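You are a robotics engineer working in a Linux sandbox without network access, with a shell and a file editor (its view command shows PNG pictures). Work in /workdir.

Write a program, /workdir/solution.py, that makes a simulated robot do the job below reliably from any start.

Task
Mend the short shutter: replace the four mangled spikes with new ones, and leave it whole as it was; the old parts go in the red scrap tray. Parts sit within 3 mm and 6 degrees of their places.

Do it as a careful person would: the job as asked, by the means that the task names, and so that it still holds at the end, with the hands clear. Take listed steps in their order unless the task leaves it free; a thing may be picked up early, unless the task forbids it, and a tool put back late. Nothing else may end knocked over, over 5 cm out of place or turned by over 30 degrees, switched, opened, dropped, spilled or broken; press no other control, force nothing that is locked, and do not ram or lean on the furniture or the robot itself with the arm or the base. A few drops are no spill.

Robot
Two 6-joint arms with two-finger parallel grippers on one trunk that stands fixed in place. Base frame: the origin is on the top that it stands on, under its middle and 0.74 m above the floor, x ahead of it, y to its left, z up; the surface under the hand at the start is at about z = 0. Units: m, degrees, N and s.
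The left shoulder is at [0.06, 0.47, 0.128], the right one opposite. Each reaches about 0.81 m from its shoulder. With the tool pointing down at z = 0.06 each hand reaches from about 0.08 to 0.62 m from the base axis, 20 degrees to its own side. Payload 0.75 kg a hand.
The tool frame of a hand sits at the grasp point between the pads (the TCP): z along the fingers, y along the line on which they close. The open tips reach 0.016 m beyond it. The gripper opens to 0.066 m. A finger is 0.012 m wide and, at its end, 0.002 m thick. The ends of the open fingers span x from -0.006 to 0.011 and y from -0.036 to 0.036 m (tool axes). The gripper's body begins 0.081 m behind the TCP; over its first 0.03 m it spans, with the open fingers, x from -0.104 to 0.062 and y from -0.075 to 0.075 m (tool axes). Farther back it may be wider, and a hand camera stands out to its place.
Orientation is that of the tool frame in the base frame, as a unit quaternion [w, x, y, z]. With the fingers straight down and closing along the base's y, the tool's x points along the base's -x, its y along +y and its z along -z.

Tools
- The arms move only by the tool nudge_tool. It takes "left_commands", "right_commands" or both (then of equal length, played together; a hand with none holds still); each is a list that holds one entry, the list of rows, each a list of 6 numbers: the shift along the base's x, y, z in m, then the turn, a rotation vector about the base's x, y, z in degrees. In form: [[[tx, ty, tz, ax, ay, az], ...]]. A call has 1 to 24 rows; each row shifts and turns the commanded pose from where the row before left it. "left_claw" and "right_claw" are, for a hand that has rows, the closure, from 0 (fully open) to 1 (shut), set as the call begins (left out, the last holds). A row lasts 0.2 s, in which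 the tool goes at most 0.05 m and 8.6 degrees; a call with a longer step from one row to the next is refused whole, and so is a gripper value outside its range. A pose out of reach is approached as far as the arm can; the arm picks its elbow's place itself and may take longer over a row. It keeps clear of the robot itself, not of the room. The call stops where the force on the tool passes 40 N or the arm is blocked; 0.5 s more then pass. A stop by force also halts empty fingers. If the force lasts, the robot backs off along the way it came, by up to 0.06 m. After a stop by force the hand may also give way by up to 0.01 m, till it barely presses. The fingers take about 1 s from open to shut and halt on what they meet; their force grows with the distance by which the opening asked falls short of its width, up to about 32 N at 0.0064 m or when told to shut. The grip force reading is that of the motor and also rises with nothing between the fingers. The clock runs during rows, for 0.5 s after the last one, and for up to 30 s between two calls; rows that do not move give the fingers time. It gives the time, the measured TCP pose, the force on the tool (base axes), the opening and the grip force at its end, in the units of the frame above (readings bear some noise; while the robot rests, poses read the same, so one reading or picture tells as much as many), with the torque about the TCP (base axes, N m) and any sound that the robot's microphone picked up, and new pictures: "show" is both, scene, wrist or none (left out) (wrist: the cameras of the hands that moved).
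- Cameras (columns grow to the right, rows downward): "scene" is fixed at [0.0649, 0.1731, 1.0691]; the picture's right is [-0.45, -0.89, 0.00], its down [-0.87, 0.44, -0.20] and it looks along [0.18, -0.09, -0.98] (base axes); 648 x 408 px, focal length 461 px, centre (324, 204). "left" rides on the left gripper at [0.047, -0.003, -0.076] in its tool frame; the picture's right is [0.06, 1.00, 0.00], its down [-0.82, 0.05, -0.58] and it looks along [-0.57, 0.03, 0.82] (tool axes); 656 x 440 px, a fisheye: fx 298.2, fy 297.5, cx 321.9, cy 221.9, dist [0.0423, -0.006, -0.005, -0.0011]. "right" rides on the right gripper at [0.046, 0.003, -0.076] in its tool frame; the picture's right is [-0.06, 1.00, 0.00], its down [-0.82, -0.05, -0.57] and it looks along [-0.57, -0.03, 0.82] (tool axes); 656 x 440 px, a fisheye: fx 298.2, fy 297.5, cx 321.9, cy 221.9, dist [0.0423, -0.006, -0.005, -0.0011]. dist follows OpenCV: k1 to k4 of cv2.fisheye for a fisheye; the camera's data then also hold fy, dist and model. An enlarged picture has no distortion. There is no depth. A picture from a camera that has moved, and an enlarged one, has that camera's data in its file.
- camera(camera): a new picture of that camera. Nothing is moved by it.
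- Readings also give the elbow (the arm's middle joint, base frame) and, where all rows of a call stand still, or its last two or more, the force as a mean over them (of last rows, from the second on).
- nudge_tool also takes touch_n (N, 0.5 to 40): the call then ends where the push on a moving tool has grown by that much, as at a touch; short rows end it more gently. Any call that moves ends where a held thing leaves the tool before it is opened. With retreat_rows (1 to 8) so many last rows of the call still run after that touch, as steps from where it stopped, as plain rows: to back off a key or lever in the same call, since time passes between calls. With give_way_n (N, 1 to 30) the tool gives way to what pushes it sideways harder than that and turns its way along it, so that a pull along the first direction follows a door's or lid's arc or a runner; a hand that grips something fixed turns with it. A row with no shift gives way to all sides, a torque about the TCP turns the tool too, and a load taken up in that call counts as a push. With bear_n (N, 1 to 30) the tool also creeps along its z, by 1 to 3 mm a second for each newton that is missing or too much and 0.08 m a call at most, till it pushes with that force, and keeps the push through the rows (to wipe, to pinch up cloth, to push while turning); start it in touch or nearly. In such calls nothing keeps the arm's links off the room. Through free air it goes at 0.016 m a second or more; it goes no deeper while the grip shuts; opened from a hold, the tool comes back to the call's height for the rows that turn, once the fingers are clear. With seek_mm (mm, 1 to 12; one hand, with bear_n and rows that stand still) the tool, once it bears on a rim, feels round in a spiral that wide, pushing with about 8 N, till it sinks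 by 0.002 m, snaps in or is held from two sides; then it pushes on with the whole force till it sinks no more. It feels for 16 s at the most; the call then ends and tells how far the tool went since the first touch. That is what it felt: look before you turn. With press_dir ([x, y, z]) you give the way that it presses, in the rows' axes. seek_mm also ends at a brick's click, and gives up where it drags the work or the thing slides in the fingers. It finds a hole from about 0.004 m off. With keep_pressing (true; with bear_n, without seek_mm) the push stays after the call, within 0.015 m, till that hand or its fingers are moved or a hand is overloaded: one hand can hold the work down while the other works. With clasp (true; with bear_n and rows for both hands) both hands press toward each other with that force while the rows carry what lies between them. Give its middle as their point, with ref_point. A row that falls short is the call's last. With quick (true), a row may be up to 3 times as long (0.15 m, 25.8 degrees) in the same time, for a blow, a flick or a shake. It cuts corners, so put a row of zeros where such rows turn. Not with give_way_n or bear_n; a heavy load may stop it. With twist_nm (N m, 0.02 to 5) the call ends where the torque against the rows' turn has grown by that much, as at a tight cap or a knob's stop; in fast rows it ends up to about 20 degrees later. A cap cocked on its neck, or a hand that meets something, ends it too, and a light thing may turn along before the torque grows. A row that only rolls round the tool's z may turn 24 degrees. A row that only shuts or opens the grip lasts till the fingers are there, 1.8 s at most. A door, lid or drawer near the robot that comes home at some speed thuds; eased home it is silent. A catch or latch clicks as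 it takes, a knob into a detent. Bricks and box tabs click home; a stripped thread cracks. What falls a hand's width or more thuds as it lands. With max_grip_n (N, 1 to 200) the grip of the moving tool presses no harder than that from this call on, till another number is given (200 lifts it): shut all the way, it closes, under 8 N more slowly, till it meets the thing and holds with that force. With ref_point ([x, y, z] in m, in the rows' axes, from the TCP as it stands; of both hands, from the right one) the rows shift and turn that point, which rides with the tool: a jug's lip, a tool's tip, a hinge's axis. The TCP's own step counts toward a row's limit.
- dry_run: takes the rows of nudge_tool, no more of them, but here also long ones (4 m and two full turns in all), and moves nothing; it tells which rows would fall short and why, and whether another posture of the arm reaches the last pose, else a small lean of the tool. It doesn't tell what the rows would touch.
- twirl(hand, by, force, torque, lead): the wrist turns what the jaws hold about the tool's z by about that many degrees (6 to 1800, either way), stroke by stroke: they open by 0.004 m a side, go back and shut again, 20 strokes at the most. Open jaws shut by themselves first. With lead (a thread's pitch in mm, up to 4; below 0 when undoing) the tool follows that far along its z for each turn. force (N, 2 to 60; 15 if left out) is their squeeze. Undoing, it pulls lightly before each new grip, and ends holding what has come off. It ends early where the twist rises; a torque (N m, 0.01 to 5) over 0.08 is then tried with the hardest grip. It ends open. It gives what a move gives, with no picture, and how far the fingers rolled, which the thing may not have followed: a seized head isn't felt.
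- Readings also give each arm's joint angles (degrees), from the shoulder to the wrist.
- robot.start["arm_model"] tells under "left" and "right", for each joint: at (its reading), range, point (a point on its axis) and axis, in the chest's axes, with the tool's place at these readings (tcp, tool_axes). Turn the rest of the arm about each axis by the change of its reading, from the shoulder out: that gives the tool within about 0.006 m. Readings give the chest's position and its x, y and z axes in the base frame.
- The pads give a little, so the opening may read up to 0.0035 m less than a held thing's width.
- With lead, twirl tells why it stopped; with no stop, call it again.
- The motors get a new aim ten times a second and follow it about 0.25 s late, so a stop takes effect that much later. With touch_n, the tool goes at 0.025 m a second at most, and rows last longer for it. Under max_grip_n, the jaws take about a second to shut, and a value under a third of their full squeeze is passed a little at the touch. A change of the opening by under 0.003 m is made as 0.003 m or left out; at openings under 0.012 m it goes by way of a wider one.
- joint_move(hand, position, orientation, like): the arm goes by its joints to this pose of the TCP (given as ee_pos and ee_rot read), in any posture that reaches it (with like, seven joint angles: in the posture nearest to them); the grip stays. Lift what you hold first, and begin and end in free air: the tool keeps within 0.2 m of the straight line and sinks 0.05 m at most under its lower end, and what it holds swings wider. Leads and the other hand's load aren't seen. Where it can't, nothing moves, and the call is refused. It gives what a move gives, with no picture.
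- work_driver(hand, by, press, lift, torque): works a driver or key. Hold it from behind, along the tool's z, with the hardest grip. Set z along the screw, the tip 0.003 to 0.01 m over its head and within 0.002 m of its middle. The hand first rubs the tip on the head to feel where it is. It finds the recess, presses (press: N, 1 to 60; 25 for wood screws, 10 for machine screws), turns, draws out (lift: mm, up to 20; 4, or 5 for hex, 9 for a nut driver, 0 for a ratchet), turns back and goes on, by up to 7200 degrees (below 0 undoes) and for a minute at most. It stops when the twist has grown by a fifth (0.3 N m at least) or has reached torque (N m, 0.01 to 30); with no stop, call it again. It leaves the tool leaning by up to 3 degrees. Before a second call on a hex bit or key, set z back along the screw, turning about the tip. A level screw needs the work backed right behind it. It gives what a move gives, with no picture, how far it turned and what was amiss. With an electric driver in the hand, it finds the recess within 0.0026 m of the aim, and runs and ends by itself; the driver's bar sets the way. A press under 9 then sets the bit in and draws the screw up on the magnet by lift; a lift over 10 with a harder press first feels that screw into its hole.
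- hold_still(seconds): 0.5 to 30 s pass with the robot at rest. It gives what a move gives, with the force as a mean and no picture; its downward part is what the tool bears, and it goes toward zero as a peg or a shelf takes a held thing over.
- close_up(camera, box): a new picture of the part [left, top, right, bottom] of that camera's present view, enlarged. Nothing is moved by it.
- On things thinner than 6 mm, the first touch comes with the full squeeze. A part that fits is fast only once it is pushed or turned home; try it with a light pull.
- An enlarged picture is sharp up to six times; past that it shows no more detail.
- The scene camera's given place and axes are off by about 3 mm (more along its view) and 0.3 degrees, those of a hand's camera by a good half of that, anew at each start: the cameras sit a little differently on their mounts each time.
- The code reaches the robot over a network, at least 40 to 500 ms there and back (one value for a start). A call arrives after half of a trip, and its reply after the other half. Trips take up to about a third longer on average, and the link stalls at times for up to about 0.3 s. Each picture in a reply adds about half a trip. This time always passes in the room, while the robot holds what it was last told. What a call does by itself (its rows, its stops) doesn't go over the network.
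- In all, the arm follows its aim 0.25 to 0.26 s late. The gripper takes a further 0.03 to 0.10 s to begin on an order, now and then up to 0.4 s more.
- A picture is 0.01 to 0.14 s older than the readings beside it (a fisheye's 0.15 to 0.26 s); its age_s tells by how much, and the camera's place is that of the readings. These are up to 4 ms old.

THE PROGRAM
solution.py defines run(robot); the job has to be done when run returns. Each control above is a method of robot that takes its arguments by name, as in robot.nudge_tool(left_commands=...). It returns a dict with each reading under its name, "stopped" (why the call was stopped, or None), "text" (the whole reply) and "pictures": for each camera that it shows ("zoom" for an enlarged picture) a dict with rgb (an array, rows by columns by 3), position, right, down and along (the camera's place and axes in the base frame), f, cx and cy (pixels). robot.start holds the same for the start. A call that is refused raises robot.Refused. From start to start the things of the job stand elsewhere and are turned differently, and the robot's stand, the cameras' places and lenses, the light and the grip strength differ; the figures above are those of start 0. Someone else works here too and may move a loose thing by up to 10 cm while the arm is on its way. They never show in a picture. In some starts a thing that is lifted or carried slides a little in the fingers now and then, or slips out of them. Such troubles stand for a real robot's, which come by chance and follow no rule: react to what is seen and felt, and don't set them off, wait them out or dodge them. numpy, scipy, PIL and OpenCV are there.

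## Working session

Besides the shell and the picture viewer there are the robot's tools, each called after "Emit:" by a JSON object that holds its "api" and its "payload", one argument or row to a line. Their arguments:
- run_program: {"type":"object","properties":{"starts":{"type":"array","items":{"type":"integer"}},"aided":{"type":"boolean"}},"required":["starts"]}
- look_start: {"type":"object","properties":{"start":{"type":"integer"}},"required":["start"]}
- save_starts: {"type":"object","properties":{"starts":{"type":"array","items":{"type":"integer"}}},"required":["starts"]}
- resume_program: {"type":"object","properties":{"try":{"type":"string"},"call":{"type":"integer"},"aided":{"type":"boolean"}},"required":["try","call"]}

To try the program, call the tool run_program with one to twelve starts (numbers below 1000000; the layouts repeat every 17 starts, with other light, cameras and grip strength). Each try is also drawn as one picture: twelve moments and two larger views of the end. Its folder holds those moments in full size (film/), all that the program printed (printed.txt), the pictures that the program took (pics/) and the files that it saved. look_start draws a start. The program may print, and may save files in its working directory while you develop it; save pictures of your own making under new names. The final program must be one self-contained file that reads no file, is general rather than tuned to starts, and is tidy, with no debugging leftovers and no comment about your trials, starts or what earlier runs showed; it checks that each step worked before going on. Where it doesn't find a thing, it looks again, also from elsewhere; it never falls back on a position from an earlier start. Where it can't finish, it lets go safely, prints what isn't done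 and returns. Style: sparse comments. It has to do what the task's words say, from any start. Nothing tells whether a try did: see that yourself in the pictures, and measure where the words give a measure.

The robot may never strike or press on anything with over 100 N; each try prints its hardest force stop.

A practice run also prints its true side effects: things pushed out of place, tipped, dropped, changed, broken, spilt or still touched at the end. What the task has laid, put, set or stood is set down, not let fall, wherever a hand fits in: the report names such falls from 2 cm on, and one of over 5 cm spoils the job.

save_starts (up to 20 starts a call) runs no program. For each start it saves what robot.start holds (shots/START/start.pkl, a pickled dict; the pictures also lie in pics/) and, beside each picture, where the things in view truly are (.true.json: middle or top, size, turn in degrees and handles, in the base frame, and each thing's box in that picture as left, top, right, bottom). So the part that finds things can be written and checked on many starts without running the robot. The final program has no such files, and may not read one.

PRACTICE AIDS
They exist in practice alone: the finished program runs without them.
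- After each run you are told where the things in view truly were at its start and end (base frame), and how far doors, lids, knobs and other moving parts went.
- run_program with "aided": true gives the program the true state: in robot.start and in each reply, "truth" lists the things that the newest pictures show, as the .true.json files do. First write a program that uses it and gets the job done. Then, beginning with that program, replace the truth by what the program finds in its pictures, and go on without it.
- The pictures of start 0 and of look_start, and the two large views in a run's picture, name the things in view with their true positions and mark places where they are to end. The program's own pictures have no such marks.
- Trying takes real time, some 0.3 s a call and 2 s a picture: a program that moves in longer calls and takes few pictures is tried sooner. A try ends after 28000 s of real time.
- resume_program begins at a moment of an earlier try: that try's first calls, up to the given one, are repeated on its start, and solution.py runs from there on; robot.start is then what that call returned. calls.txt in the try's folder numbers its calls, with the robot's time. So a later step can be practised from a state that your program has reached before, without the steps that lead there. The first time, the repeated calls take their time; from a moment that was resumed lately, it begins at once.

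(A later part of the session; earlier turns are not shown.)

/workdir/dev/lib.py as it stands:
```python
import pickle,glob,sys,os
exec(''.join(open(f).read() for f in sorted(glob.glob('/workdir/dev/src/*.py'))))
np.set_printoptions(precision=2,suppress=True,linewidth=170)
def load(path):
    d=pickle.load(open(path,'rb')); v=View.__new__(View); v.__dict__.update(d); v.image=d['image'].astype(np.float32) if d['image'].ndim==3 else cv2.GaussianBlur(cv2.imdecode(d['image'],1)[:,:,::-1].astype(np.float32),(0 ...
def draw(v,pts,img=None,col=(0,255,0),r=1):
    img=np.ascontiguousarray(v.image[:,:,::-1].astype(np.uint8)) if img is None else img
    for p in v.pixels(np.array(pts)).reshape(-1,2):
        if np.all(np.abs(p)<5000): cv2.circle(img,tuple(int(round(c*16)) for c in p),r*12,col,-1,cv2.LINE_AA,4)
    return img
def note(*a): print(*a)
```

```bash
cd /workdir/dev && wc -l src/*.py dbg.py lib.py && cat src/a_geom.py src/b_shutter.py
```

```text
  220 src/a_geom.py
  151 src/b_shutter.py
  150 src/b_spike.py
   79 src/b_things.py
  113 src/c_calib.py
  188 src/d_arm.py
  417 src/e_job.py
   50 dbg.py
   11 lib.py
 1379 total
"""Replaces the four mangled spikes of the shutter with new ones.

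Each arm calibrates itself against the shutter's edges. The spikes are then swapped one at a
time, so that the other three keep the shutter in place. Lengths are in m, poses are 4x4 matrices.
"""
import cv2
import numpy as np
from scipy.ndimage import map_coordinates
from scipy.optimize import least_squares
from scipy.spatial.transform import Rotation

UP = np.array([0.0, 0.0, 1.0])

# The shutter and its deck, about the shutter's middle; heights are above the table.
SHUTTER = np.array([0.11, 0.2])
RECESS = np.array([0.07, 0.15])
DECK = np.array([0.135, 0.22])
HOLES = np.array([0.09, 0.14])
RAIL_Z, STILE_Z, PANEL_Z, DECK_Z = 0.077, 0.073, 0.073, 0.056

# A spike, measured from the middle of its head.
HEAD_R, HEAD_HALF, SHANK_R, TIP = 0.0097, 0.003, 0.00315, 0.079
HEAD_PROFILE = [(-0.003, 0.006), (-0.0024, 0.0088), (-0.0012, HEAD_R), (0.0026, HEAD_R), (0.003, 0.0093)]
SHANK_PROFILE = [(0.011, SHANK_R), (0.027, SHANK_R)]
TIP_PROFILE = [(0.0734, 0.0042), (0.0767, 0.0029), (0.0795, 0.0)]
SEATED_Z, STOCK_Z, BLOCK_Z = 0.084, 0.083, 0.04
LYING_DIP = 0.085

TRAY = np.array([0.09, 0.0625])
TRAY_RIM_Z, TRAY_FLOOR_Z = 0.028, 0.004

# The hand, in its tool frame.
MAX_GAP = 0.066
WRIST = np.array([0, 0, -0.2])
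FINGER_END = np.array([[0.009, 0, 0.0163], [-0.0014, 0, 0.0163]])
FINGER_OUTLINE = np.array([[0.013, 0.01, -0.0046], [0.009, 0, 0.0163],
                           [-0.0014, 0, 0.0164], [-0.0094, 0, -0.0306]])


class Trouble(Exception):
    """A step did not work."""


def unit(v):
    return v / (np.linalg.norm(v, axis=-1, keepdims=True) + 1e-12)


def turn(vector):
    return cv2.Rodrigues(np.asarray(vector, float))[0]


def pose_of(rotation, position):
    pose = np.eye(4)
    pose[:3, :3], pose[:3, 3] = rotation, position
    return pose


def carry(pose, points):
    return np.asarray(points) @ pose[:3, :3].T + pose[:3, 3]


def nudged(pose, step):
    return pose_of(turn(step[3:]) @ pose[:3, :3], pose[:3, 3] + step[:3])


def step_between(a, b):
    spin = Rotation.from_matrix(b[:3, :3] @ a[:3, :3].T).as_rotvec()
    return np.r_[b[:3, 3] - a[:3, 3], spin]


def raised(pose, height):
    return pose_of(pose[:3, :3], pose[:3, 3] + height * UP)


def squared(matrix):
    u, _, v = np.linalg.svd(np.asarray(matrix, float))
    return u @ v


def heading(vector):
    return np.degrees(np.arctan2(vector[1], vector[0]))


def level(yaw):
    return np.array([np.cos(np.radians(yaw)), np.sin(np.radians(yaw)), 0.0])


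def angle_between(a, b):
    return np.degrees(np.arccos(np.clip(unit(a) @ unit(b), -1, 1)))


def attitude(yaw, lean=0.0):
    """Fingers down with the camera looking along yaw, then leant that way by lean degrees."""
    return turn(np.radians(yaw) * UP) @ turn([0, np.radians(180 - lean), 0])


def hand_at(point, rotation, held=(0, 0, 0)):
    """The pose that puts the tool-frame point held at point."""
    return pose_of(rotation, np.asarray(point) - rotation @ np.asarray(held, float))


def blueness(colour):
    return (colour[..., 2] - colour[..., :2].mean(-1)) / (colour.sum(-1) + 12)


def wrapped(angle, period=360):
    return (angle + period / 2) % period - period / 2


def grid(*spans):
    """All combinations of the ranges given as (half width, step)."""
    ranges = [np.arange(-round(half / step), round(half / step) + 1) * step for half, step in spans]
    return np.stack(np.meshgrid(*ranges, indexing='ij'), -1).reshape(-1, len(spans))


def ring(radius, count=24):
    return np.array([radius * level(yaw) for yaw in np.arange(count) * 360 / count])


def camera_pose(picture):
    axes = np.array([picture['right'], picture['down'], picture['along']]).T
    return pose_of(squared(axes), picture['position'])


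class View:
    """A picture together with the pose of its camera."""

    def __init__(self, picture, pose):
        self.pose = pose
        self.image = cv2.GaussianBlur(np.asarray(picture['rgb'], np.float32), (0, 0), 0.7)
        self.focal = np.array([picture['f'], picture.get('fy', picture['f'])])
        self.middle = np.array([picture['cx'], picture['cy']])
        self.size = np.array(self.image.shape[1::-1])
        self.fisheye = picture['dist'] if picture.get('model') == 'fisheye' else None

    @property
    def eye(self):
        return self.pose[:3, 3]

    def pixels(self, points, pose=None):
        pose = self.pose if pose is None else pose
        p = (np.asarray(points) - pose[:3, 3]) @ pose[:3, :3]
        if self.fisheye is None:
            scale = 1 / np.maximum(p[..., 2], 1e-4)
        else:
            radius = np.hypot(p[..., 0], p[..., 1]) + 1e-12
            angle = np.minimum(np.arctan2(radius, p[..., 2]), 1.6)
            scale = angle * np.polyval([*self.fisheye[::-1], 1], angle ** 2) / radius
        return self.middle + self.focal * p[..., :2] * scale[..., None]

    def rays(self, pixels):
        p = (np.asarray(pixels, float) - self.middle) / self.focal
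        depth = np.ones(p.shape[:-1])
        if self.fisheye is not None:
            angle = radius = np.linalg.norm(p, axis=-1) + 1e-12
            for _ in range(8):
                angle = radius / np.polyval([*self.fisheye[::-1], 1], angle ** 2)
            depth = radius / np.tan(angle)
        return unit(np.concatenate([p, depth[..., None]], -1)) @ self.pose[:3, :3].T

    def on_level(self, pixels, z):
        rays = self.rays(pixels)
        return self.eye + rays * ((z - self.eye[2]) / rays[..., 2])[..., None]

    def inside(self, pixels, margin=0):
        return np.all((pixels >= margin) & (pixels < self.size - 1 - margin), axis=-1)

    def colours(self, pixels):
        where = [pixels[..., 1], pixels[..., 0]]
        return np.stack([map_coordinates(self.image[..., c], where, order=1) for c in range(3)], -1)

    def at(self, points):
        """The colours at points in space, given as a table."""
        where = np.clip(self.pixels(points), -9, 9999).astype(np.float32)
        return cv2.remap(self.image, where[..., 0], where[..., 1], cv2.INTER_LINEAR)

    def plan(self, corner, shape, cell, z):
        """The level z as seen from above; rows run along x and columns along y."""
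        x, y = np.meshgrid(*[np.arange(n) * cell for n in shape], indexing='ij')
        return self.at(np.stack([x + corner[0], y + corner[1], np.full(x.shape, z)], -1))

    def edges(self, points, tangents, outward, reach, judge):
        """Searches across the outline at each point for the colour step that judge rates best.

        Gives which points have one, its pixel and the outline's normal there.
        """
        start = self.pixels(points)
        along = unit(self.pixels(points + 1e-4 * tangents) - start)
        normal = np.c_[along[:, 1], -along[:, 0]]
        normal *= np.sign(((self.pixels(points + 1e-4 * outward) - start) * normal).sum(1))[:, None]
        offsets = np.arange(-reach - 2, reach + 2.01, 0.5)
        line = start[:, None] + offsets[None, :, None] * normal[:, None]
        profile = np.mean([self.colours(line + s * along[:, None]) for s in (-1.5, 0, 1.5)], axis=0)
        change = profile[:, 5:-3] - profile[:, 3:-5]
        strength, valid = judge(profile[:, :-8], profile[:, 8:], change)
        valid = valid & self.inside(line[:, 4:-4], 4)
        peak = np.zeros_like(valid)
        peak[:, 1:-1] = (strength[:, 1:-1] >= strength[:, :-2]) & (strength[:, 1:-1] > strength[:, 2:])
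        rating = np.where(valid & peak, strength * (1 - 0.5 * (offsets[4:-4] / reach) ** 2), 0)
        best = np.clip(rating.argmax(1), 1, rating.shape[1] - 2)
        rows = np.arange(len(points))
        before, at, after = (strength[rows, best + k] for k in (-1, 0, 1))
        fine = 0.5 * (before - after) / np.minimum(before - 2 * at + after, -1e-6)
        found = start + (offsets[best + 4] + 0.5 * np.clip(fine, -1, 1))[:, None] * normal
        return rating.max(1) > 0, found, normal


def robust_fit(misfit, start, spread, tolerance):
    """Minimises the pixel misfit under a Gaussian prior; gives the result and its covariance."""
    weight = np.linalg.inv(spread)
    x = np.array(start, float)
    for _ in range(8):
        error = misfit(x)
        slope = np.array([misfit(x + 1e-6 * e) - error for e in np.eye(len(x))]).T / 1e-6
        trust = 1 / (1 + (error / tolerance) ** 2)
        information = slope.T @ (slope * trust[:, None]) + weight
        x -= np.linalg.solve(information, slope.T @ (trust * error) + weight @ x)
    return x, np.linalg.inv(information)


def shutter_outline(eye):
    """Points on the edges that show from eye, with their outward normals and their kinds."""
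    (hx, hy), (ix, iy), (dx, dy) = SHUTTER, RECESS, DECK
    lines = []
    for s in (-1, 1):
        lines += [(0, s, hx, -hy, hy, DECK_Z if s * eye[0] > hx + 0.02 else RAIL_Z, 'outer'),
                  (0, -s, -ix, -iy, iy, RAIL_Z, 'inner'), (1, -s, -iy, -ix, ix, STILE_Z, 'inner'),
                  (0, s, dx, -dy, dy, DECK_Z, 'deck'), (1, s, dy, -dx, dx, DECK_Z, 'deck')]
        if s * eye[1] > hy + 0.02:
            lines.append((1, s, hy, -hx, hx, DECK_Z, 'outer'))
        else:
            lines += [(1, s, hy, -ix, ix, STILE_Z, 'outer'), (1, s, hy, -hx, -ix, RAIL_Z, 'outer'),
                      (1, s, hy, ix, hx, RAIL_Z, 'outer')]
    points, normals, kinds = [], [], []
    for axis, side, offset, low, high, z, kind in lines:
        if kind == 'outer' and -0.003 < side * eye[axis] - offset <= 0.02:
            continue
        for t in np.arange(low + 0.002, high, 0.004):
            points.append([side * offset, t, z] if axis == 0 else [t, side * offset, z])
            normals.append(side * np.eye(3)[axis])
            kinds.append(kind)
    points, normals, kinds = np.array(points), np.array(normals), np.array(kinds)
    crossing = points + (eye - points) * (RAIL_Z + 0.002 - DECK_Z) / max(eye[2] - DECK_Z, 0.03)
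    shown = (kinds != 'deck') | np.any(np.abs(crossing[:, :2]) > SHUTTER + 0.002, axis=1)
    return points[shown], normals[shown], kinds[shown]


def shutter_edges(view, shutter, reach):
    points, normals, kinds = shutter_outline(carry(np.linalg.inv(shutter), view.eye))
    outer, inner = (kinds == 'outer')[:, None], (kinds == 'inner')[:, None]

    def judge(within, beyond, change):
        a, b = blueness(within), blueness(beyond)
        strength = np.where(outer, change[..., 0] - change[..., 2], -change.mean(-1))
        rim = (a > -0.01) & (b < -0.01) & (b < a - 0.04) & (beyond.max(-1) > 80) & (strength > 4)
        recess = (a > 0.02) & (b > 0.02) & (strength > 1.5)
        deck = (a < -0.01) & (b < -0.01) & (within.max(-1) > 130) & (beyond.max(-1) > 65) & (strength > 3)
        return strength, np.where(outer, rim, np.where(inner, recess, deck))

    normals = normals @ shutter[:3, :3].T
    good, found, across = view.edges(carry(shutter, points), np.cross(normals, UP), normals, reach, judge)
    return points[good], found[good], across[good]


def fit_edges(view, poses, spread, reaches):
    """Fits the parameters x of poses(x) = (camera, shutter) to the shutter's edges in view.

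    Gives x, its covariance, and how many edge points and what share of them agree.
    """
    x, kept = np.zeros(len(spread)), view.pose
    for reach in reaches:
        view.pose, shutter = poses(x)
        points, found, across = shutter_edges(view, shutter, reach)

        def misfit(x):
            camera, shutter = poses(x)
            return ((view.pixels(carry(shutter, points), camera) - found) * across).sum(1)

        x, covariance = robust_fit(misfit, x, spread, max(0.5, reach / 5))
    view.pose = kept
    agree = int((np.abs(misfit(x)) < 0.7).sum())
    return x, covariance, agree, agree / max(len(points), 1)


def blue_votes(colour):
    """1 for blue, -1 for any other colour, 0 for the robot's black and the unseen."""
    blue = blueness(colour) > 0.015
    return np.where(blue & (colour.max(-1) > 30), 1.0, np.where(colour.max(-1) > 85, -1.0, 0.0))


def rough_turn(view, shutter):
    """The turn of the camera that best lays the shutter's shape over the blue in view."""
    votes = blue_votes(view.image)
    points, normals, kinds = shutter_outline(carry(np.linalg.inv(shutter), view.eye))
    points, normals = points[kinds == 'outer'][::3], normals[kinds == 'outer'][::3]
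    depths = (-0.02, -0.006, 0.006, 0.016)
    probes = carry(shutter, np.vstack([points + d * normals for d in depths]))
    signs = np.repeat(-np.sign(depths), len(points))

    def score(spin):
        pixels = view.pixels(probes, nudged(view.pose, np.r_[0, 0, 0, spin]))
        x, y = np.clip(pixels.round().astype(int), 0, view.size - 1).T
        return (votes[y, x] * signs * view.inside(pixels)).sum()

    best = np.zeros(3)
    for span, count in ((0.18, 11), (0.03, 5)):
        grid = np.stack(np.meshgrid(*[np.linspace(-span, span, count)] * 3), -1).reshape(-1, 3)
        best = max(best + grid, key=score)
    return best


def best_rectangle(votes, corner, cell, half, border):
    """The pose of the rectangle with the most votes inside it and against it in its border."""
    radius = int(np.hypot(*(half + border)) / cell) + 1
    x, y = np.meshgrid(*[np.arange(-radius, radius + 1) * cell] * 2, indexing='ij')
    best = (-np.inf, None)
    for yaw in np.radians(np.arange(-90, 90, 3)):
        out = np.maximum(np.abs(x * np.cos(yaw) + y * np.sin(yaw)) - half[0],
                         np.abs(y * np.cos(yaw) - x * np.sin(yaw)) - half[1])
        inner, outer = out <= 0, (out > 0) & (out <= border)
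        shape = (inner / inner.sum() - outer / outer.sum()).astype(np.float32) / 2
        score = cv2.filter2D(votes.astype(np.float32), -1, shape, borderType=cv2.BORDER_CONSTANT)
        place = np.unravel_index(score.argmax(), score.shape)
        if score[place] > best[0]:
            best = (score[place], pose_of(turn(yaw * UP), [*(corner + cell * np.array(place)), 0]))
    return best


def find_shutter(view):
    corner, cell = np.array([-0.05, -0.7]), 0.005
    votes = blue_votes(view.plan(corner, (160, 280), cell, RAIL_Z))
    score, guess = best_rectangle(votes, corner, cell, SHUTTER, 0.03)
    if score < 0.45:
        return None
    camera = view.pose

    def poses(x):
        return camera, nudged(guess, np.r_[x[:2], 0, 0, 0, x[2]])

    x, _, agree, _ = fit_edges(view, poses, np.diag([0.01, 0.01, 0.05]) ** 2, (8, 5, 3))
    return poses(x)[1] if agree > 40 else None


def fit_fingers(view, gap):
    """The camera's true place in the tool frame, from the fingers' outline; None if unclear."""
    share = np.linspace(0.15, 0.85, 12)[:, None]
    points, tangents, outward = [], [], []
    for side in (-1, 1):
        corners = (FINGER_OUTLINE + [0, gap / 2, 0]) * [1, side, 1]
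        for a, b, out in zip(corners, corners[1:], ([1, 0, 0], [0, -side, 0], [0, -side, 0])):
            points.append(a + share * (b - a))
            tangents += [unit(b - a)] * len(share)
            outward += [out] * len(share)
    points, tangents, outward = np.vstack(points), np.array(tangents), np.array(outward, float)

    def judge(within, beyond, change):
        strength = change.mean(-1)
        return strength, (within.max(-1) < 85) & (beyond.max(-1) > 1.7 * within.max(-1)) & (strength > 6)

    given, x = view.pose, np.zeros(3)
    for reach in (22, 8, 3):
        view.pose = nudged(given, np.r_[x, 0, 0, 0])
        good, found, across = view.edges(points, tangents, outward, reach, judge)

        def misfit(x):
            return ((view.pixels(points - x, given) - found) * across).sum(1)[good]

        x, _ = robust_fit(misfit, x, np.eye(3) * 0.003 ** 2, max(0.7, reach / 4))
    return nudged(given, np.r_[x, 0, 0, 0]) if (np.abs(misfit(x)) < 1).sum() > 50 else None
```

```bash
cd /workdir/dev && cat src/b_spike.py src/b_things.py
```

```text
def spike_at(head, axis):
    """The frame of a spike, with z from the middle of its head toward its tip."""
    axis = unit(np.asarray(axis, float))
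    side = unit(np.cross(axis, np.eye(3)[np.abs(axis).argmin()]))
    return pose_of(np.array([side, np.cross(axis, side), axis]).T, head)


def swing_of(held):
    """By how many degrees a held spike is swung from the fingers' line toward the camera's side."""
    return np.degrees(np.arctan2(held[0, 2], held[2, 2]))


def is_new(colour):
    return blueness(colour) > 0.0


def is_old(colour):
    return (blueness(colour) < -0.02) & (colour[..., 1] > 0.8 * colour[..., 0])


def unlikeness(step):
    """The size of a colour step, in which hue weighs more than brightness."""
    shade = step.mean(-1)
    return np.sqrt(shade ** 2 + 6 * ((step - shade[..., None]) ** 2).sum(-1))


def contrast(a, b):
    return unlikeness(np.log((a + 12) / (b + 12)))


def silhouette(view, spike, profile, count):
    """Points round a convex part of the spike, in its frame, with their tangents and outward normals."""
    rims = np.vstack([ring(radius, 48) + z * UP for z, radius in profile])
    pixels = view.pixels(carry(spike, rims))
    hull = cv2.convexHull(pixels.astype(np.float32), returnPoints=False)[:, 0]
    hull = np.r_[hull, hull[0]]
    run = np.r_[0, np.cumsum(np.linalg.norm(np.diff(pixels[hull], axis=0), axis=1))]
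    points = np.array([np.interp(np.arange(count) / count * run[-1], run, c) for c in rims[hull].T]).T
    tangents = unit(np.roll(points, -1, 0) - np.roll(points, 1, 0))
    outward = unit(np.cross(tangents, points - carry(np.linalg.inv(spike), view.eye)))
    outward *= np.sign(((points - rims.mean(0)) * outward).sum(1))[:, None]
    return np.stack([points, tangents, outward], 1)


def spike_outline(view, spike, parts):
    sight = unit(-carry(np.linalg.inv(spike), view.eye))
    side = unit(np.cross(UP, sight))
    onward = np.cross(sight, side)
    head = silhouette(view, spike, HEAD_PROFILE, 48)
    lines = [head[(np.abs(head[:, 0] @ side) > 0.0055) | (head[:, 0] @ onward < 0)]]
    if 'shank' in parts:
        shank = silhouette(view, spike, SHANK_PROFILE, 40)
        clear = shank[:, 0] @ onward > (head[:, 0] @ onward).max() + 0.001
        lines.append(shank[clear & (np.abs(shank[:, 2] @ side) > 0.95)])
    if 'tip' in parts:
        tip = silhouette(view, spike, TIP_PROFILE, 32)
        lines.append(tip[tip[:, 2] @ onward > 0.1])
    return np.vstack(lines).transpose(1, 0, 2)


def seek_head(view, spike, shifts, is_colour):
    """The spike at that of the shifts at which its head stands out best, and how clearly (up to 1)."""
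    points, _, outward = spike_outline(view, spike, ())
    within, beyond = (view.at(carry(spike, points + d * outward) + shifts[:, None]) for d in (-0.001, 0.001))
    score = (np.minimum(contrast(within, beyond) / 0.4, 1) * is_colour(within)).mean(1)
    return nudged(spike, np.r_[shifts[score.argmax()], 0, 0, 0]), score.max()


def seek_axis(view, head, axes):
    """The spike along that of the axes which has a shank ending at the tip, and how clearly (up to 1)."""
    sight = unit(head + TIP * axes - view.eye)
    side = unit(np.cross(axes, sight))
    slant = np.clip(np.linalg.norm(np.cross(axes, sight), axis=1), 0.25, 1)
    end = np.maximum(0.0767 + 0.0029 * np.sqrt(1 - slant ** 2) / slant, 0.078)
    body = np.broadcast_to(np.linspace(0.025, 0.07, 16), (len(axes), 16))
    steps = np.linspace(0.0005, 0.004, 6) / slant[:, None]
    line = head + np.c_[body, end[:, None] - steps, end[:, None] + steps][..., None] * axes[:, None]

    def band(*offsets):
        return np.mean([view.at(line + d * side[:, None]) for d in offsets], axis=0)

    present = np.minimum(*[contrast(band(0.001 * s, 0.002 * s), band(0.0055 * s)) for s in (-1, 1)])
    core = band(-0.001, 0, 0.001)
    foreign = contrast(core, np.median(core[:, :16], axis=1, keepdims=True))
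    present = np.minimum(present / 0.25, 1) * np.clip(2 - foreign / 0.35, 0, 1)
    score = (present[:, :16].mean(1) + present[:, 16:22].mean(1) - present[:, 22:].mean(1)) / 2
    near = (score > score.max() - 0.03) & (axes @ axes[score.argmax()] > np.cos(0.05))
    return spike_at(head, axes[near].mean(0)), score.max()


def fit_spike(view, spike, parts=(), sway=0.03):
    """Lays the outline on the edges in view; gives the spike and the share of the outline that agrees."""
    pixel = np.linalg.norm(spike[:3, 3] - view.eye) / view.focal[0]

    def judge(within, beyond, change):
        strength = unlikeness(change) / (within.mean((1, 2))[:, None] + 12)
        return strength, (strength > 0.012) & (np.maximum(within.max(-1), beyond.max(-1)) > 50)

    x, spread = np.zeros(6), np.diag([0.005] * 3 + [sway] * 3) ** 2
    for reach in (0.0016, 0.001, 0.0006):
        pose = nudged(spike, x)
        points, tangents, outward = spike_outline(view, pose, parts)
        good, found, across = view.edges(carry(pose, points), tangents @ pose[:3, :3].T,
                                         outward @ pose[:3, :3].T, max(reach / pixel, 2), judge)

        def misfit(x):
            return ((view.pixels(carry(nudged(spike, x), points)) - found) * across).sum(1)[good]

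        x, _ = robust_fit(misfit, x, spread, max(reach / 5 / pixel, 0.5))
    return nudged(spike, x), (np.abs(misfit(x)) < max(0.0003 / pixel, 0.7)).sum() / len(points)


def fit_standing(view, head):
    """The new spike that stands in the block with its head about there, or None."""
    shifts = grid((0.008, 0.001), (0.008, 0.001), (0.003, 0.003))
    spike, clarity = seek_head(view, spike_at(head, -UP), shifts, is_new)
    spike, share = fit_spike(view, spike, ['shank'])
    note('standing', 1000 * (spike[:3, 3] - head), clarity, share)
    return spike if clarity > 0.5 and share > 0.6 and abs(spike[2, 3] - STOCK_Z) < 0.008 else None


def fit_held(view, tool, held):
    """Where the new spike that is held by its head sits in the tool frame, or None."""
    shifts = grid((0.009, 0.0005), (0.004, 0.002)) @ np.array([view.pose[:3, 1], unit(carry(tool, held[:3, 3]) - view.eye)])
    spike, _ = seek_head(view, tool @ held, shifts, is_new)
    swings, skews = np.radians(grid((24, 0.6), (13, 0.5))).T
    swings = swings + np.radians(swing_of(held))
    axes = unit(np.c_[np.sin(swings), np.tan(skews), np.cos(swings)]) @ tool[:3, :3].T
    spike, clarity = seek_axis(view, spike[:3, 3], axes)
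    spike, share = fit_spike(view, spike, ['shank', 'tip'])
    found = np.linalg.inv(tool) @ spike
    note('held', 1000 * found[:3, 3], swing_of(found), np.degrees(found[1, 2]), clarity, share)
    return found if clarity > 0.7 and share > 0.62 else None


def fit_lying(view, middle, way, is_colour):
    """The spike that lies about there along that line, or None."""
    best, most = None, 0.45
    for sense in (way, -way):
        shifts = grid((0.016, 0.001), (0.003, 0.001)) @ np.array([sense, np.cross(UP, sense)])
        guess = spike_at(middle - 0.04 * sense + 0.003 * UP, sense - LYING_DIP * UP)
        spike, clarity = seek_head(view, guess, shifts, is_colour)
        axes = unit(np.array([level(heading(sense) + d) - LYING_DIP * UP for d in np.arange(-9, 9.1, 0.5)]))
        spike, length = seek_axis(view, spike[:3, 3], axes)
        note('lying', 1000 * spike[:3, 3], heading(spike[:3, 2]), clarity, length)
        if length > 0.45 and clarity > most:
            best, most = spike, clarity
    return best


def peaks(score, least, spacing, count):
    """The places of the highest scores, at least spacing cells apart."""
    score, places = score.copy(), []
    while len(places) < count and score.max() > least:
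        x, y = np.unravel_index(score.argmax(), score.shape)
        places.append(np.array([x, y]))
        cv2.circle(score, (int(y), int(x)), spacing, -1.0, -1)
    return places


def is_red(colour):
    return (colour[..., 0] > 1.9 * colour[..., 1]) & (colour[..., 0] > 55)


def is_wood(colour):
    red, green, blue = np.moveaxis(colour, -1, 0)
    return (red > 1.65 * blue) & (red > 1.15 * green) & (red < 1.9 * green) & (red > 60)


def find_tray(view):
    """The tray's floor, with x along its length."""
    corner, cell = np.array([-0.05, -0.65]), 0.004
    colour = view.plan(corner, (190, 220), cell, (TRAY_RIM_Z + TRAY_FLOOR_Z) / 2)
    votes = np.where(is_red(colour), 1.0, np.where(colour.max(-1) > 75, -1.0, 0.0))
    score, tray = best_rectangle(votes, corner, cell, TRAY, 0.02)
    return raised(tray, TRAY_FLOOR_Z) if score > 0.45 else None


def find_stock(view):
    """The heads of the new spikes that stand in the wooden block."""
    corner, cell = np.array([0.0, -0.05]), 0.002
    blue = blueness(view.plan(corner, (360, 400), cell, STOCK_Z + HEAD_HALF)) > 0.0
    radius = np.linalg.norm(grid((0.02, cell), (0.02, cell)), axis=1).reshape(21, 21)
    inner, outer = radius < 0.007, (radius > 0.014) & (radius < 0.02)
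    score = cv2.filter2D(blue.astype(np.float32), -1, inner / inner.sum() - outer / outer.sum())
    heads = [np.r_[corner + cell * place, STOCK_Z] for place in peaks(score, 0.55, 12, 12)]
    return [head for head in heads if is_wood(view.at([ring(0.017) + [*head[:2], BLOCK_Z]])).mean() > 0.3]


def find_hole(view, near):
    """The middle of the open hole at about that place, or None."""
    places = near + grid((0.004, 0.0004), (0.004, 0.0004), (0, 1))
    inner, outer = (view.at(places[:, None] + ring(radius)).mean(-1) for radius in (0.003, 0.0056))
    darkness = np.clip(1 - inner / (np.median(outer, axis=1, keepdims=True) + 5), 0, 0.5).mean(1)
    darkness -= np.clip(1 - outer / (np.median(outer, axis=1, keepdims=True) + 5), 0, 0.5).mean(1)
    return places[darkness > darkness.max() - 0.02].mean(0) if darkness.max() > 0.25 else None


def find_bars(view, middle, half, z, cell=0.0015):
    """Where a spike might lie at the level z, as pairs of middle and direction, the likeliest first."""
    size = 2 * int((half + 0.07) / cell) + 1
    corner = middle[:2] - cell * (size // 2)
    plan = cv2.GaussianBlur(view.plan(corner, (size, size), cell, z), (0, 0), 0.001 / cell)
    shade = np.log(plan + 12)
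    along = np.abs(np.arange(-0.066, 0.0661, cell))
    inner, outer = along < 0.036, along > 0.047
    shape = (inner / inner.sum() - 0.7 * outer / outer.sum())[:, None]
    best, way = np.zeros((size, size), np.float32), np.zeros((size, size))
    for yaw in range(-90, 90, 4):
        spin = cv2.getRotationMatrix2D((size // 2, size // 2), -yaw, 1)
        turned = cv2.warpAffine(shade, spin, (size, size), borderMode=cv2.BORDER_REPLICATE)
        sides = [turned - np.roll(turned, round(s * 0.0075 / cell), 1) for s in (-1, 1)]
        ridge = np.minimum(*map(unlikeness, sides)) * ((sides[0] * sides[1]).sum(-1) > 0)
        score = cv2.filter2D(np.minimum(ridge / 0.3, 1), -1, shape)
        score = cv2.warpAffine(score, spin, (size, size), flags=cv2.WARP_INVERSE_MAP | cv2.INTER_LINEAR)
        way[score > best], best = yaw, np.maximum(score, best)
    places = [p for p in peaks(best, 0.4, int(0.025 / cell), 12) if np.abs(p - size // 2).max() * cell <= half]
    return [(np.r_[corner + cell * p, z], level(way[tuple(p)])) for p in places]


def free_lane(view, tray, yaw):
    """Where in the tray a spike's tip is best set down, for the spike to lie behind it along yaw."""
    strip = (grid((0.06, 0.008), (0.016, 0.008)) - [0.052, 0]) @ np.array([level(yaw), level(yaw + 90)])
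    tips = carry(tray, grid((0.08, 0.004), (0.056, 0.004), (0, 1)))
    room = (TRAY - np.abs(carry(np.linalg.inv(tray), tips[:, None] + strip)[..., :2])).min((1, 2))
    free = is_red(view.at(tips[:, None] + strip)).mean(1)
    return tips[(60 * np.minimum(room, 0.018) + 2 * room + free).argmax()]
```

```bash
cd /workdir/dev && cat src/c_calib.py src/d_arm.py
```

```text
class Kinematics:
    """An arm as its motors read it, and a Kalman filter for where its camera truly is."""

    JOINTS = [0, 1, 3, 4, 5, 6]
    # Joint offsets and gains, the place of the shoulder and of the camera, and a local remainder.
    LOCAL = np.array([0.0006] * 3 + [0.0015] * 3)
    SPREAD = np.r_[[0.02] * 3, [0.05] * 3, [0.006] * 6, [0.004] * 3, 0.003, 0.003, 0.008,
                   [0.0015] * 3, [0.003] * 3, LOCAL]

    def __init__(self, start, side):
        model = start['arm_model'][side]
        chest = pose_of(squared(np.array(start['chest axes']).T), start['chest position'])
        self.rest = np.radians(model['at'])[self.JOINTS]
        self.limits = np.radians(model['range'])[self.JOINTS]
        self.points = carry(chest, np.array(model['point'])[self.JOINTS])
        self.axes = unit(np.array(model['axis'])[self.JOINTS]) @ chest[:3, :3].T
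        self.home = chest @ pose_of(squared(np.array(model['tool_axes']).T), model['tcp'])
        self.shoulder = self.points[1]
        self.given_mount = np.linalg.inv(self.home) @ camera_pose(start['pictures'][side])
        self.mount = self.given_mount
        self.state = np.zeros(len(self.SPREAD))
        self.covariance = np.diag(self.SPREAD ** 2)
        self.last_seen = self.rest

    def links(self, q):
        pose, poses = np.eye(4), []
        for point, axis, angle in zip(self.points, self.axes, q - self.rest):
            rotation = turn(axis * angle)
            pose = pose @ pose_of(rotation, point - rotation @ point)
            poses.append(pose)
        return poses

    def read(self, q):
        return self.links(q)[-1] @ self.home

    def slopes(self, q):
        links = self.links(q)
        tcp = (links[-1] @ self.home)[:3, 3]
        axes = np.array([link[:3, :3] @ axis for link, axis in zip(links, self.axes)])
        points = np.array([carry(link, point) for link, point in zip(links, self.points)])
        return np.r_[np.cross(axes, tcp - points).T, axes.T]

    def camera(self, q, state=None):
        offset, gain, base, mount, local = (self.state if state is None else state).reshape(5, 6)
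        rotation = turn(base[3:])
        stand = pose_of(rotation, self.shoulder - rotation @ self.shoulder + base[:3])
        hand = self.read(q + offset + gain * (q - self.rest))
        return nudged(stand @ hand @ nudged(self.mount, mount), local)

    def tool(self, q):
        return self.camera(q) @ np.linalg.inv(self.mount)

    def solve(self, target, q):
        """Joint angles near q for the target pose, or None."""
        weight = np.array([1, 1, 1, 0.2, 0.2, 0.2])
        for _ in range(30):
            error = step_between(self.tool(q), target) * weight
            if np.linalg.norm(error) < 2e-5:
                return q
            slopes = self.slopes(q) * weight[:, None]
            step = np.linalg.solve(slopes.T @ slopes + 1e-5 * np.eye(6), slopes.T @ error)
            q = np.clip(q + step * min(1, 0.4 / np.abs(step).max()), *self.limits.T)
        return None

    def toward(self, position, q):
        """Joint angles near q that bring the tool to the position, tilting it where the arm is stretched."""
        rotation, start = self.tool(q)[:3, :3], q
        weight = np.array([1, 1, 1, 0.05, 0.05, 0.05])
        for _ in range(8):
            error = step_between(self.tool(q), pose_of(rotation, position)) * weight
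            slopes = self.slopes(q) * weight[:, None]
            q = q + np.linalg.solve(slopes.T @ slopes + 3e-4 * np.eye(6), slopes.T @ error + 1e-4 * (start - q))
        return q

    def angles(self, joints, position):
        """The joint readings, refined by the finer reading of the tool's position."""
        q = np.radians(joints)[self.JOINTS]
        slopes = self.slopes(q)[:3]
        error = position - self.read(q)[:3, 3]
        return q + slopes.T @ np.linalg.solve(slopes @ slopes.T + 0.02 * np.eye(3), error)

    def observe(self, view, q, shutter):
        """Corrects the pose of view, and the calibration, by the shutter's edges."""
        keep = np.exp(-np.linalg.norm(q - self.last_seen) / 0.5)
        fade = np.r_[np.ones(24), np.full(6, keep)]
        self.last_seen = q
        self.state = self.state * fade
        self.covariance = self.covariance * np.outer(fade, fade)
        self.covariance[24:, 24:] += np.diag(self.LOCAL ** 2) * (1 - keep ** 2)

        view.pose = expected = self.camera(q)
        slopes = np.array([step_between(expected, self.camera(q, self.state + 1e-6 * e))
                           for e in np.eye(len(self.state))]).T / 1e-6
        spread = slopes @ self.covariance @ slopes.T + np.diag(self.LOCAL ** 2) / 16
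        doubt = np.sqrt(np.trace(spread[3:, 3:]))
        first = np.r_[0, 0, 0, rough_turn(view, shutter) if doubt > 0.02 else np.zeros(3)]
        x, remaining, agree, share = fit_edges(
            view, lambda x: (nudged(nudged(expected, first), x), shutter), spread,
            (12, 6, 3, 2) if doubt > 0.006 else (6, 3, 2))
        seen = nudged(nudged(expected, first), x)
        surprise = step_between(expected, seen)
        self.report = (agree, share, surprise, surprise @ np.linalg.solve(spread, surprise))
        if agree < 60 or share < 0.7 or surprise @ np.linalg.solve(spread, surprise) > 80:
            return False
        gain = self.covariance @ slopes.T @ np.linalg.inv(spread)
        before = self.state
        for _ in range(3):
            self.state = before + gain @ (step_between(self.camera(q), seen) + slopes @ (self.state - before))
        self.covariance = self.covariance - gain @ (spread - remaining) @ gain.T
        view.pose = self.camera(q)
        return True


class Arm:
    """Moves one hand in the calibrated frame."""

    PLAY = np.radians([0.1, 0.85, 0.45, 0.06, 0.2, 0.06])

    def __init__(self, robot, side):
        self.robot, self.side = robot, side
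        self.kin = Kinematics(robot.start, side)
        self.sign = np.sign(self.kin.axes[0, 2])
        self.slack = np.zeros(6)
        self.heard, self.held = '', None
        self.note(robot.start)

    def note(self, reply):
        self.q = self.kin.angles(reply[self.side + '_joint angles'], reply[self.side + '_ee_pos'])
        self.gap = reply[self.side + '_finger_gap']
        self.heard += str(reply.get('heard', ''))

    @property
    def pose(self):
        return self.kin.tool(self.q)

    def bearing(self, point):
        return heading(np.asarray(point) - self.kin.shoulder)

    def posture(self, pose):
        """The joint angles for the pose, with the elbow up and the wrist bent down; or None."""
        bearing = self.bearing(carry(pose, WRIST))
        roll = wrapped(heading(pose[:3, 1]) - 90 - bearing)
        q = self.kin.solve(pose, np.radians([self.sign * bearing, 10, 90, 0, 60, -self.sign * roll]))
        return q if q is not None and q[4] > 0 else None

    def effort(self, *poses):
        """How awkward the worst of the poses is: 0 at ease, infinite out of safe reach."""
        worst = 0.0
        for pose in poses:
            q = self.posture(pose)
            if q is None:
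                return np.inf
            _, _, elbow, forearm, wrist, roll = np.abs(np.degrees(q))
            room = np.degrees(np.minimum(q - self.kin.limits[:, 0], self.kin.limits[:, 1] - q)).min()
            clearance = np.linalg.norm((carry(pose, WRIST) - self.kin.shoulder)[:2])
            strains = np.array([(55 - elbow) / 27, (40 - wrist) / 24, (forearm - 40) / 50, (roll - 90) / 70,
                                (20 - room) / 14, (0.22 - clearance) / 0.09])
            if strains.max() > 1:
                return np.inf
            worst = max(worst, (np.maximum(strains, 0) ** 2).sum())
        return worst

    def easiest(self, choices, poses, least=np.inf):
        """Of the (choice, cost) pairs, the choice whose poses(choice) cost least with their effort."""
        best = None
        for choice, cost in sorted(choices, key=lambda pair: pair[1]):
            if cost < least:
                total = cost + self.effort(*poses(choice))
                if total < least:
                    best, least = choice, total
        return best

    def check_load(self):
        if self.held is not None and self.gap < 0.002:
            self.held = None
            raise Trouble('the spike slipped out of the fingers')

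    def command(self, rows, **options):
        reply = self.robot.nudge_tool(**{self.side + '_commands': [rows]}, **options)
        self.note(reply)
        if reply['stopped']:
            self.slack = np.zeros(6)
        self.check_load()
        return reply

    def follow(self, path, **options):
        """Takes the joints along the path, their friction taken up ahead; tells whether it met something."""
        here, before, slack, rows = self.kin.read(self.q + self.slack), self.q, self.slack, []
        for q in path:
            slack = np.clip(slack + 8 * (q - before), -self.PLAY, self.PLAY)
            aim = self.kin.read(q + slack)
            step = step_between(here, aim)
            parts = int(max(np.linalg.norm(step[:3]) / 0.048, np.linalg.norm(step[3:]) / 0.145)) + 1
            rows += [(np.r_[step[:3], np.degrees(step[3:])] / parts).tolist()] * parts
            here, before = aim, q
        for first in range(0, len(rows), 24):
            stopped = self.command(rows[first:first + 24], **options)['stopped']
            if stopped and 'touch_n' in options and 'as was asked' in stopped:
                return True
            if stopped:
                raise Trouble(stopped)
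        self.slack = slack
        return False

    def move(self, *poses, stride=0.008, **options):
        """Goes along straight lines through the poses."""
        here, path = self.pose, [self.q]
        for pose in poses:
            step = step_between(here, pose)
            count = int(max(np.linalg.norm(step[:3]) / stride, np.linalg.norm(step[3:]) / (4 * stride))) + 1
            for k in range(1, count + 1):
                q = self.kin.solve(nudged(here, step * k / count), path[-1])
                    raise Trouble('the %s arm cannot reach there' % self.side)
                path.append(q)
            here = pose
        return self.follow(path[1:], **options)

    def rise(self, height):
        here, path = self.pose[:3, 3], [self.q]
        for z in np.arange(here[2], height + 0.01, 0.01)[1:]:
            path.append(self.kin.toward(np.r_[here[:2], z], path[-1]))
        self.follow(path[1:])

    def travel(self, pose, height=0.0):
        """Goes to the pose by way of that height, as straight as the arm's reach allows."""
        start, goal = self.q, self.posture(pose)
        if goal is None:
            raise Trouble('the %s arm cannot reach there' % self.side)
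        ends = self.pose[:3, 3], pose[:3, 3]
        corners = [ends[0], *(np.r_[end[:2], max(end[2], height)] for end in ends), ends[1]]
        path = []
        for leg, (a, b) in enumerate(zip(corners, corners[1:])):
            swing = np.abs(goal - start).max() if leg == 1 else 0
            for share in np.linspace(0, 1, int(max(np.linalg.norm(b - a) / 0.03, swing / 0.11)) + 2)[1:]:
                q = start + np.clip(leg - 1 + share, 0, 1) * (goal - start)
                path.append(self.kin.toward(a + share * (b - a), q))
        self.follow(path[:-1] + [goal])

    def aim(self, pose, point):
        """Puts the tool-frame point where it lies in the pose, if possible without the sticky shoulder."""
        offset = pose_of(np.eye(3), point)
        weight = np.array([1, 1, 1, 0.01, 0.01, 0.01])
        for free in (np.arange(6) != 1, np.ones(6)):
            q = self.q
            for _ in range(5):
                tool, slopes = self.kin.tool(q), self.kin.slopes(q)
                error = step_between(tool @ offset, pose @ offset)
                slopes[:3] += np.cross(slopes[3:].T, tool[:3, :3] @ point).T
                slopes = slopes * weight[:, None] * free
                q = q + np.linalg.solve(slopes.T @ slopes + 1e-6 * np.eye(6), slopes.T @ (error * weight))
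            if np.linalg.norm(error[3:]) < 0.05:
                break
        count = int(np.abs(q - self.q).max() / 0.025) + 1
        self.follow(np.linspace(self.q, q, count + 1)[1:])

    def approach(self, pose, point, heights, tolerance=0.0015):
        """Comes down by these heights over the pose, till the tool-frame point is right above its place."""
        def offset():
            return carry(self.pose, point) - carry(pose, point)

        for height in heights:
            if offset()[2] > height + 0.003:
                self.aim(raised(pose, height), point)
        for _ in range(4):
            if np.linalg.norm(offset()[:2]) < tolerance and abs(offset()[2] - heights[-1]) < 0.0035:
                break
            self.aim(raised(pose, np.clip(offset()[2] - 0.001, heights[-1] - 0.002, heights[-1])), point)
        note('approached', 1000 * offset(), np.degrees(step_between(self.pose, pose)[3:]), np.degrees(self.q))

    def bear(self, force, depth=0.015):
        """Sinks by about that depth, or till the hand pushes down with that force."""
        self.command([[0.0] * 6] * min(int(depth / 0.003) + 2, 24), bear_n=force, press_dir=[0, 0, -1])
        self.slack = np.zeros(6)

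    def rest(self, **options):
        return self.command([[0.0] * 6], **options)

    def open(self, width=MAX_GAP):
        self.rest(**{self.side + '_claw': 1 - width / MAX_GAP})

    def shut(self, force=200):
        self.rest(**{self.side + '_claw': 1.0}, max_grip_n=force)

    def look(self, shutter):
        """A picture from the hand's camera; it refines the calibration where it shows the shutter."""
        picture = self.rest(show='wrist')['pictures'][self.side]
        view = View(picture, self.kin.camera(self.q))
        view.anchored = self.kin.observe(view, self.q, shutter)
        return view

    def zoom(self, view, points, margin=30):
        """An enlarged picture of the points in the present view."""
        pixels = np.clip(view.pixels(points), 0, view.size)
        low, high = pixels.min(0) - margin, pixels.max(0) + margin
        half = np.clip((high - low).max(), 110, view.size[1]) / 2
        middle = np.clip((low + high) / 2, half, view.size - half)
        box = [int(v) for v in (*(middle - half), *(middle + half))]
        return View(self.robot.close_up(camera=self.side, box=box)['pictures']['zoom'], view.pose)
```

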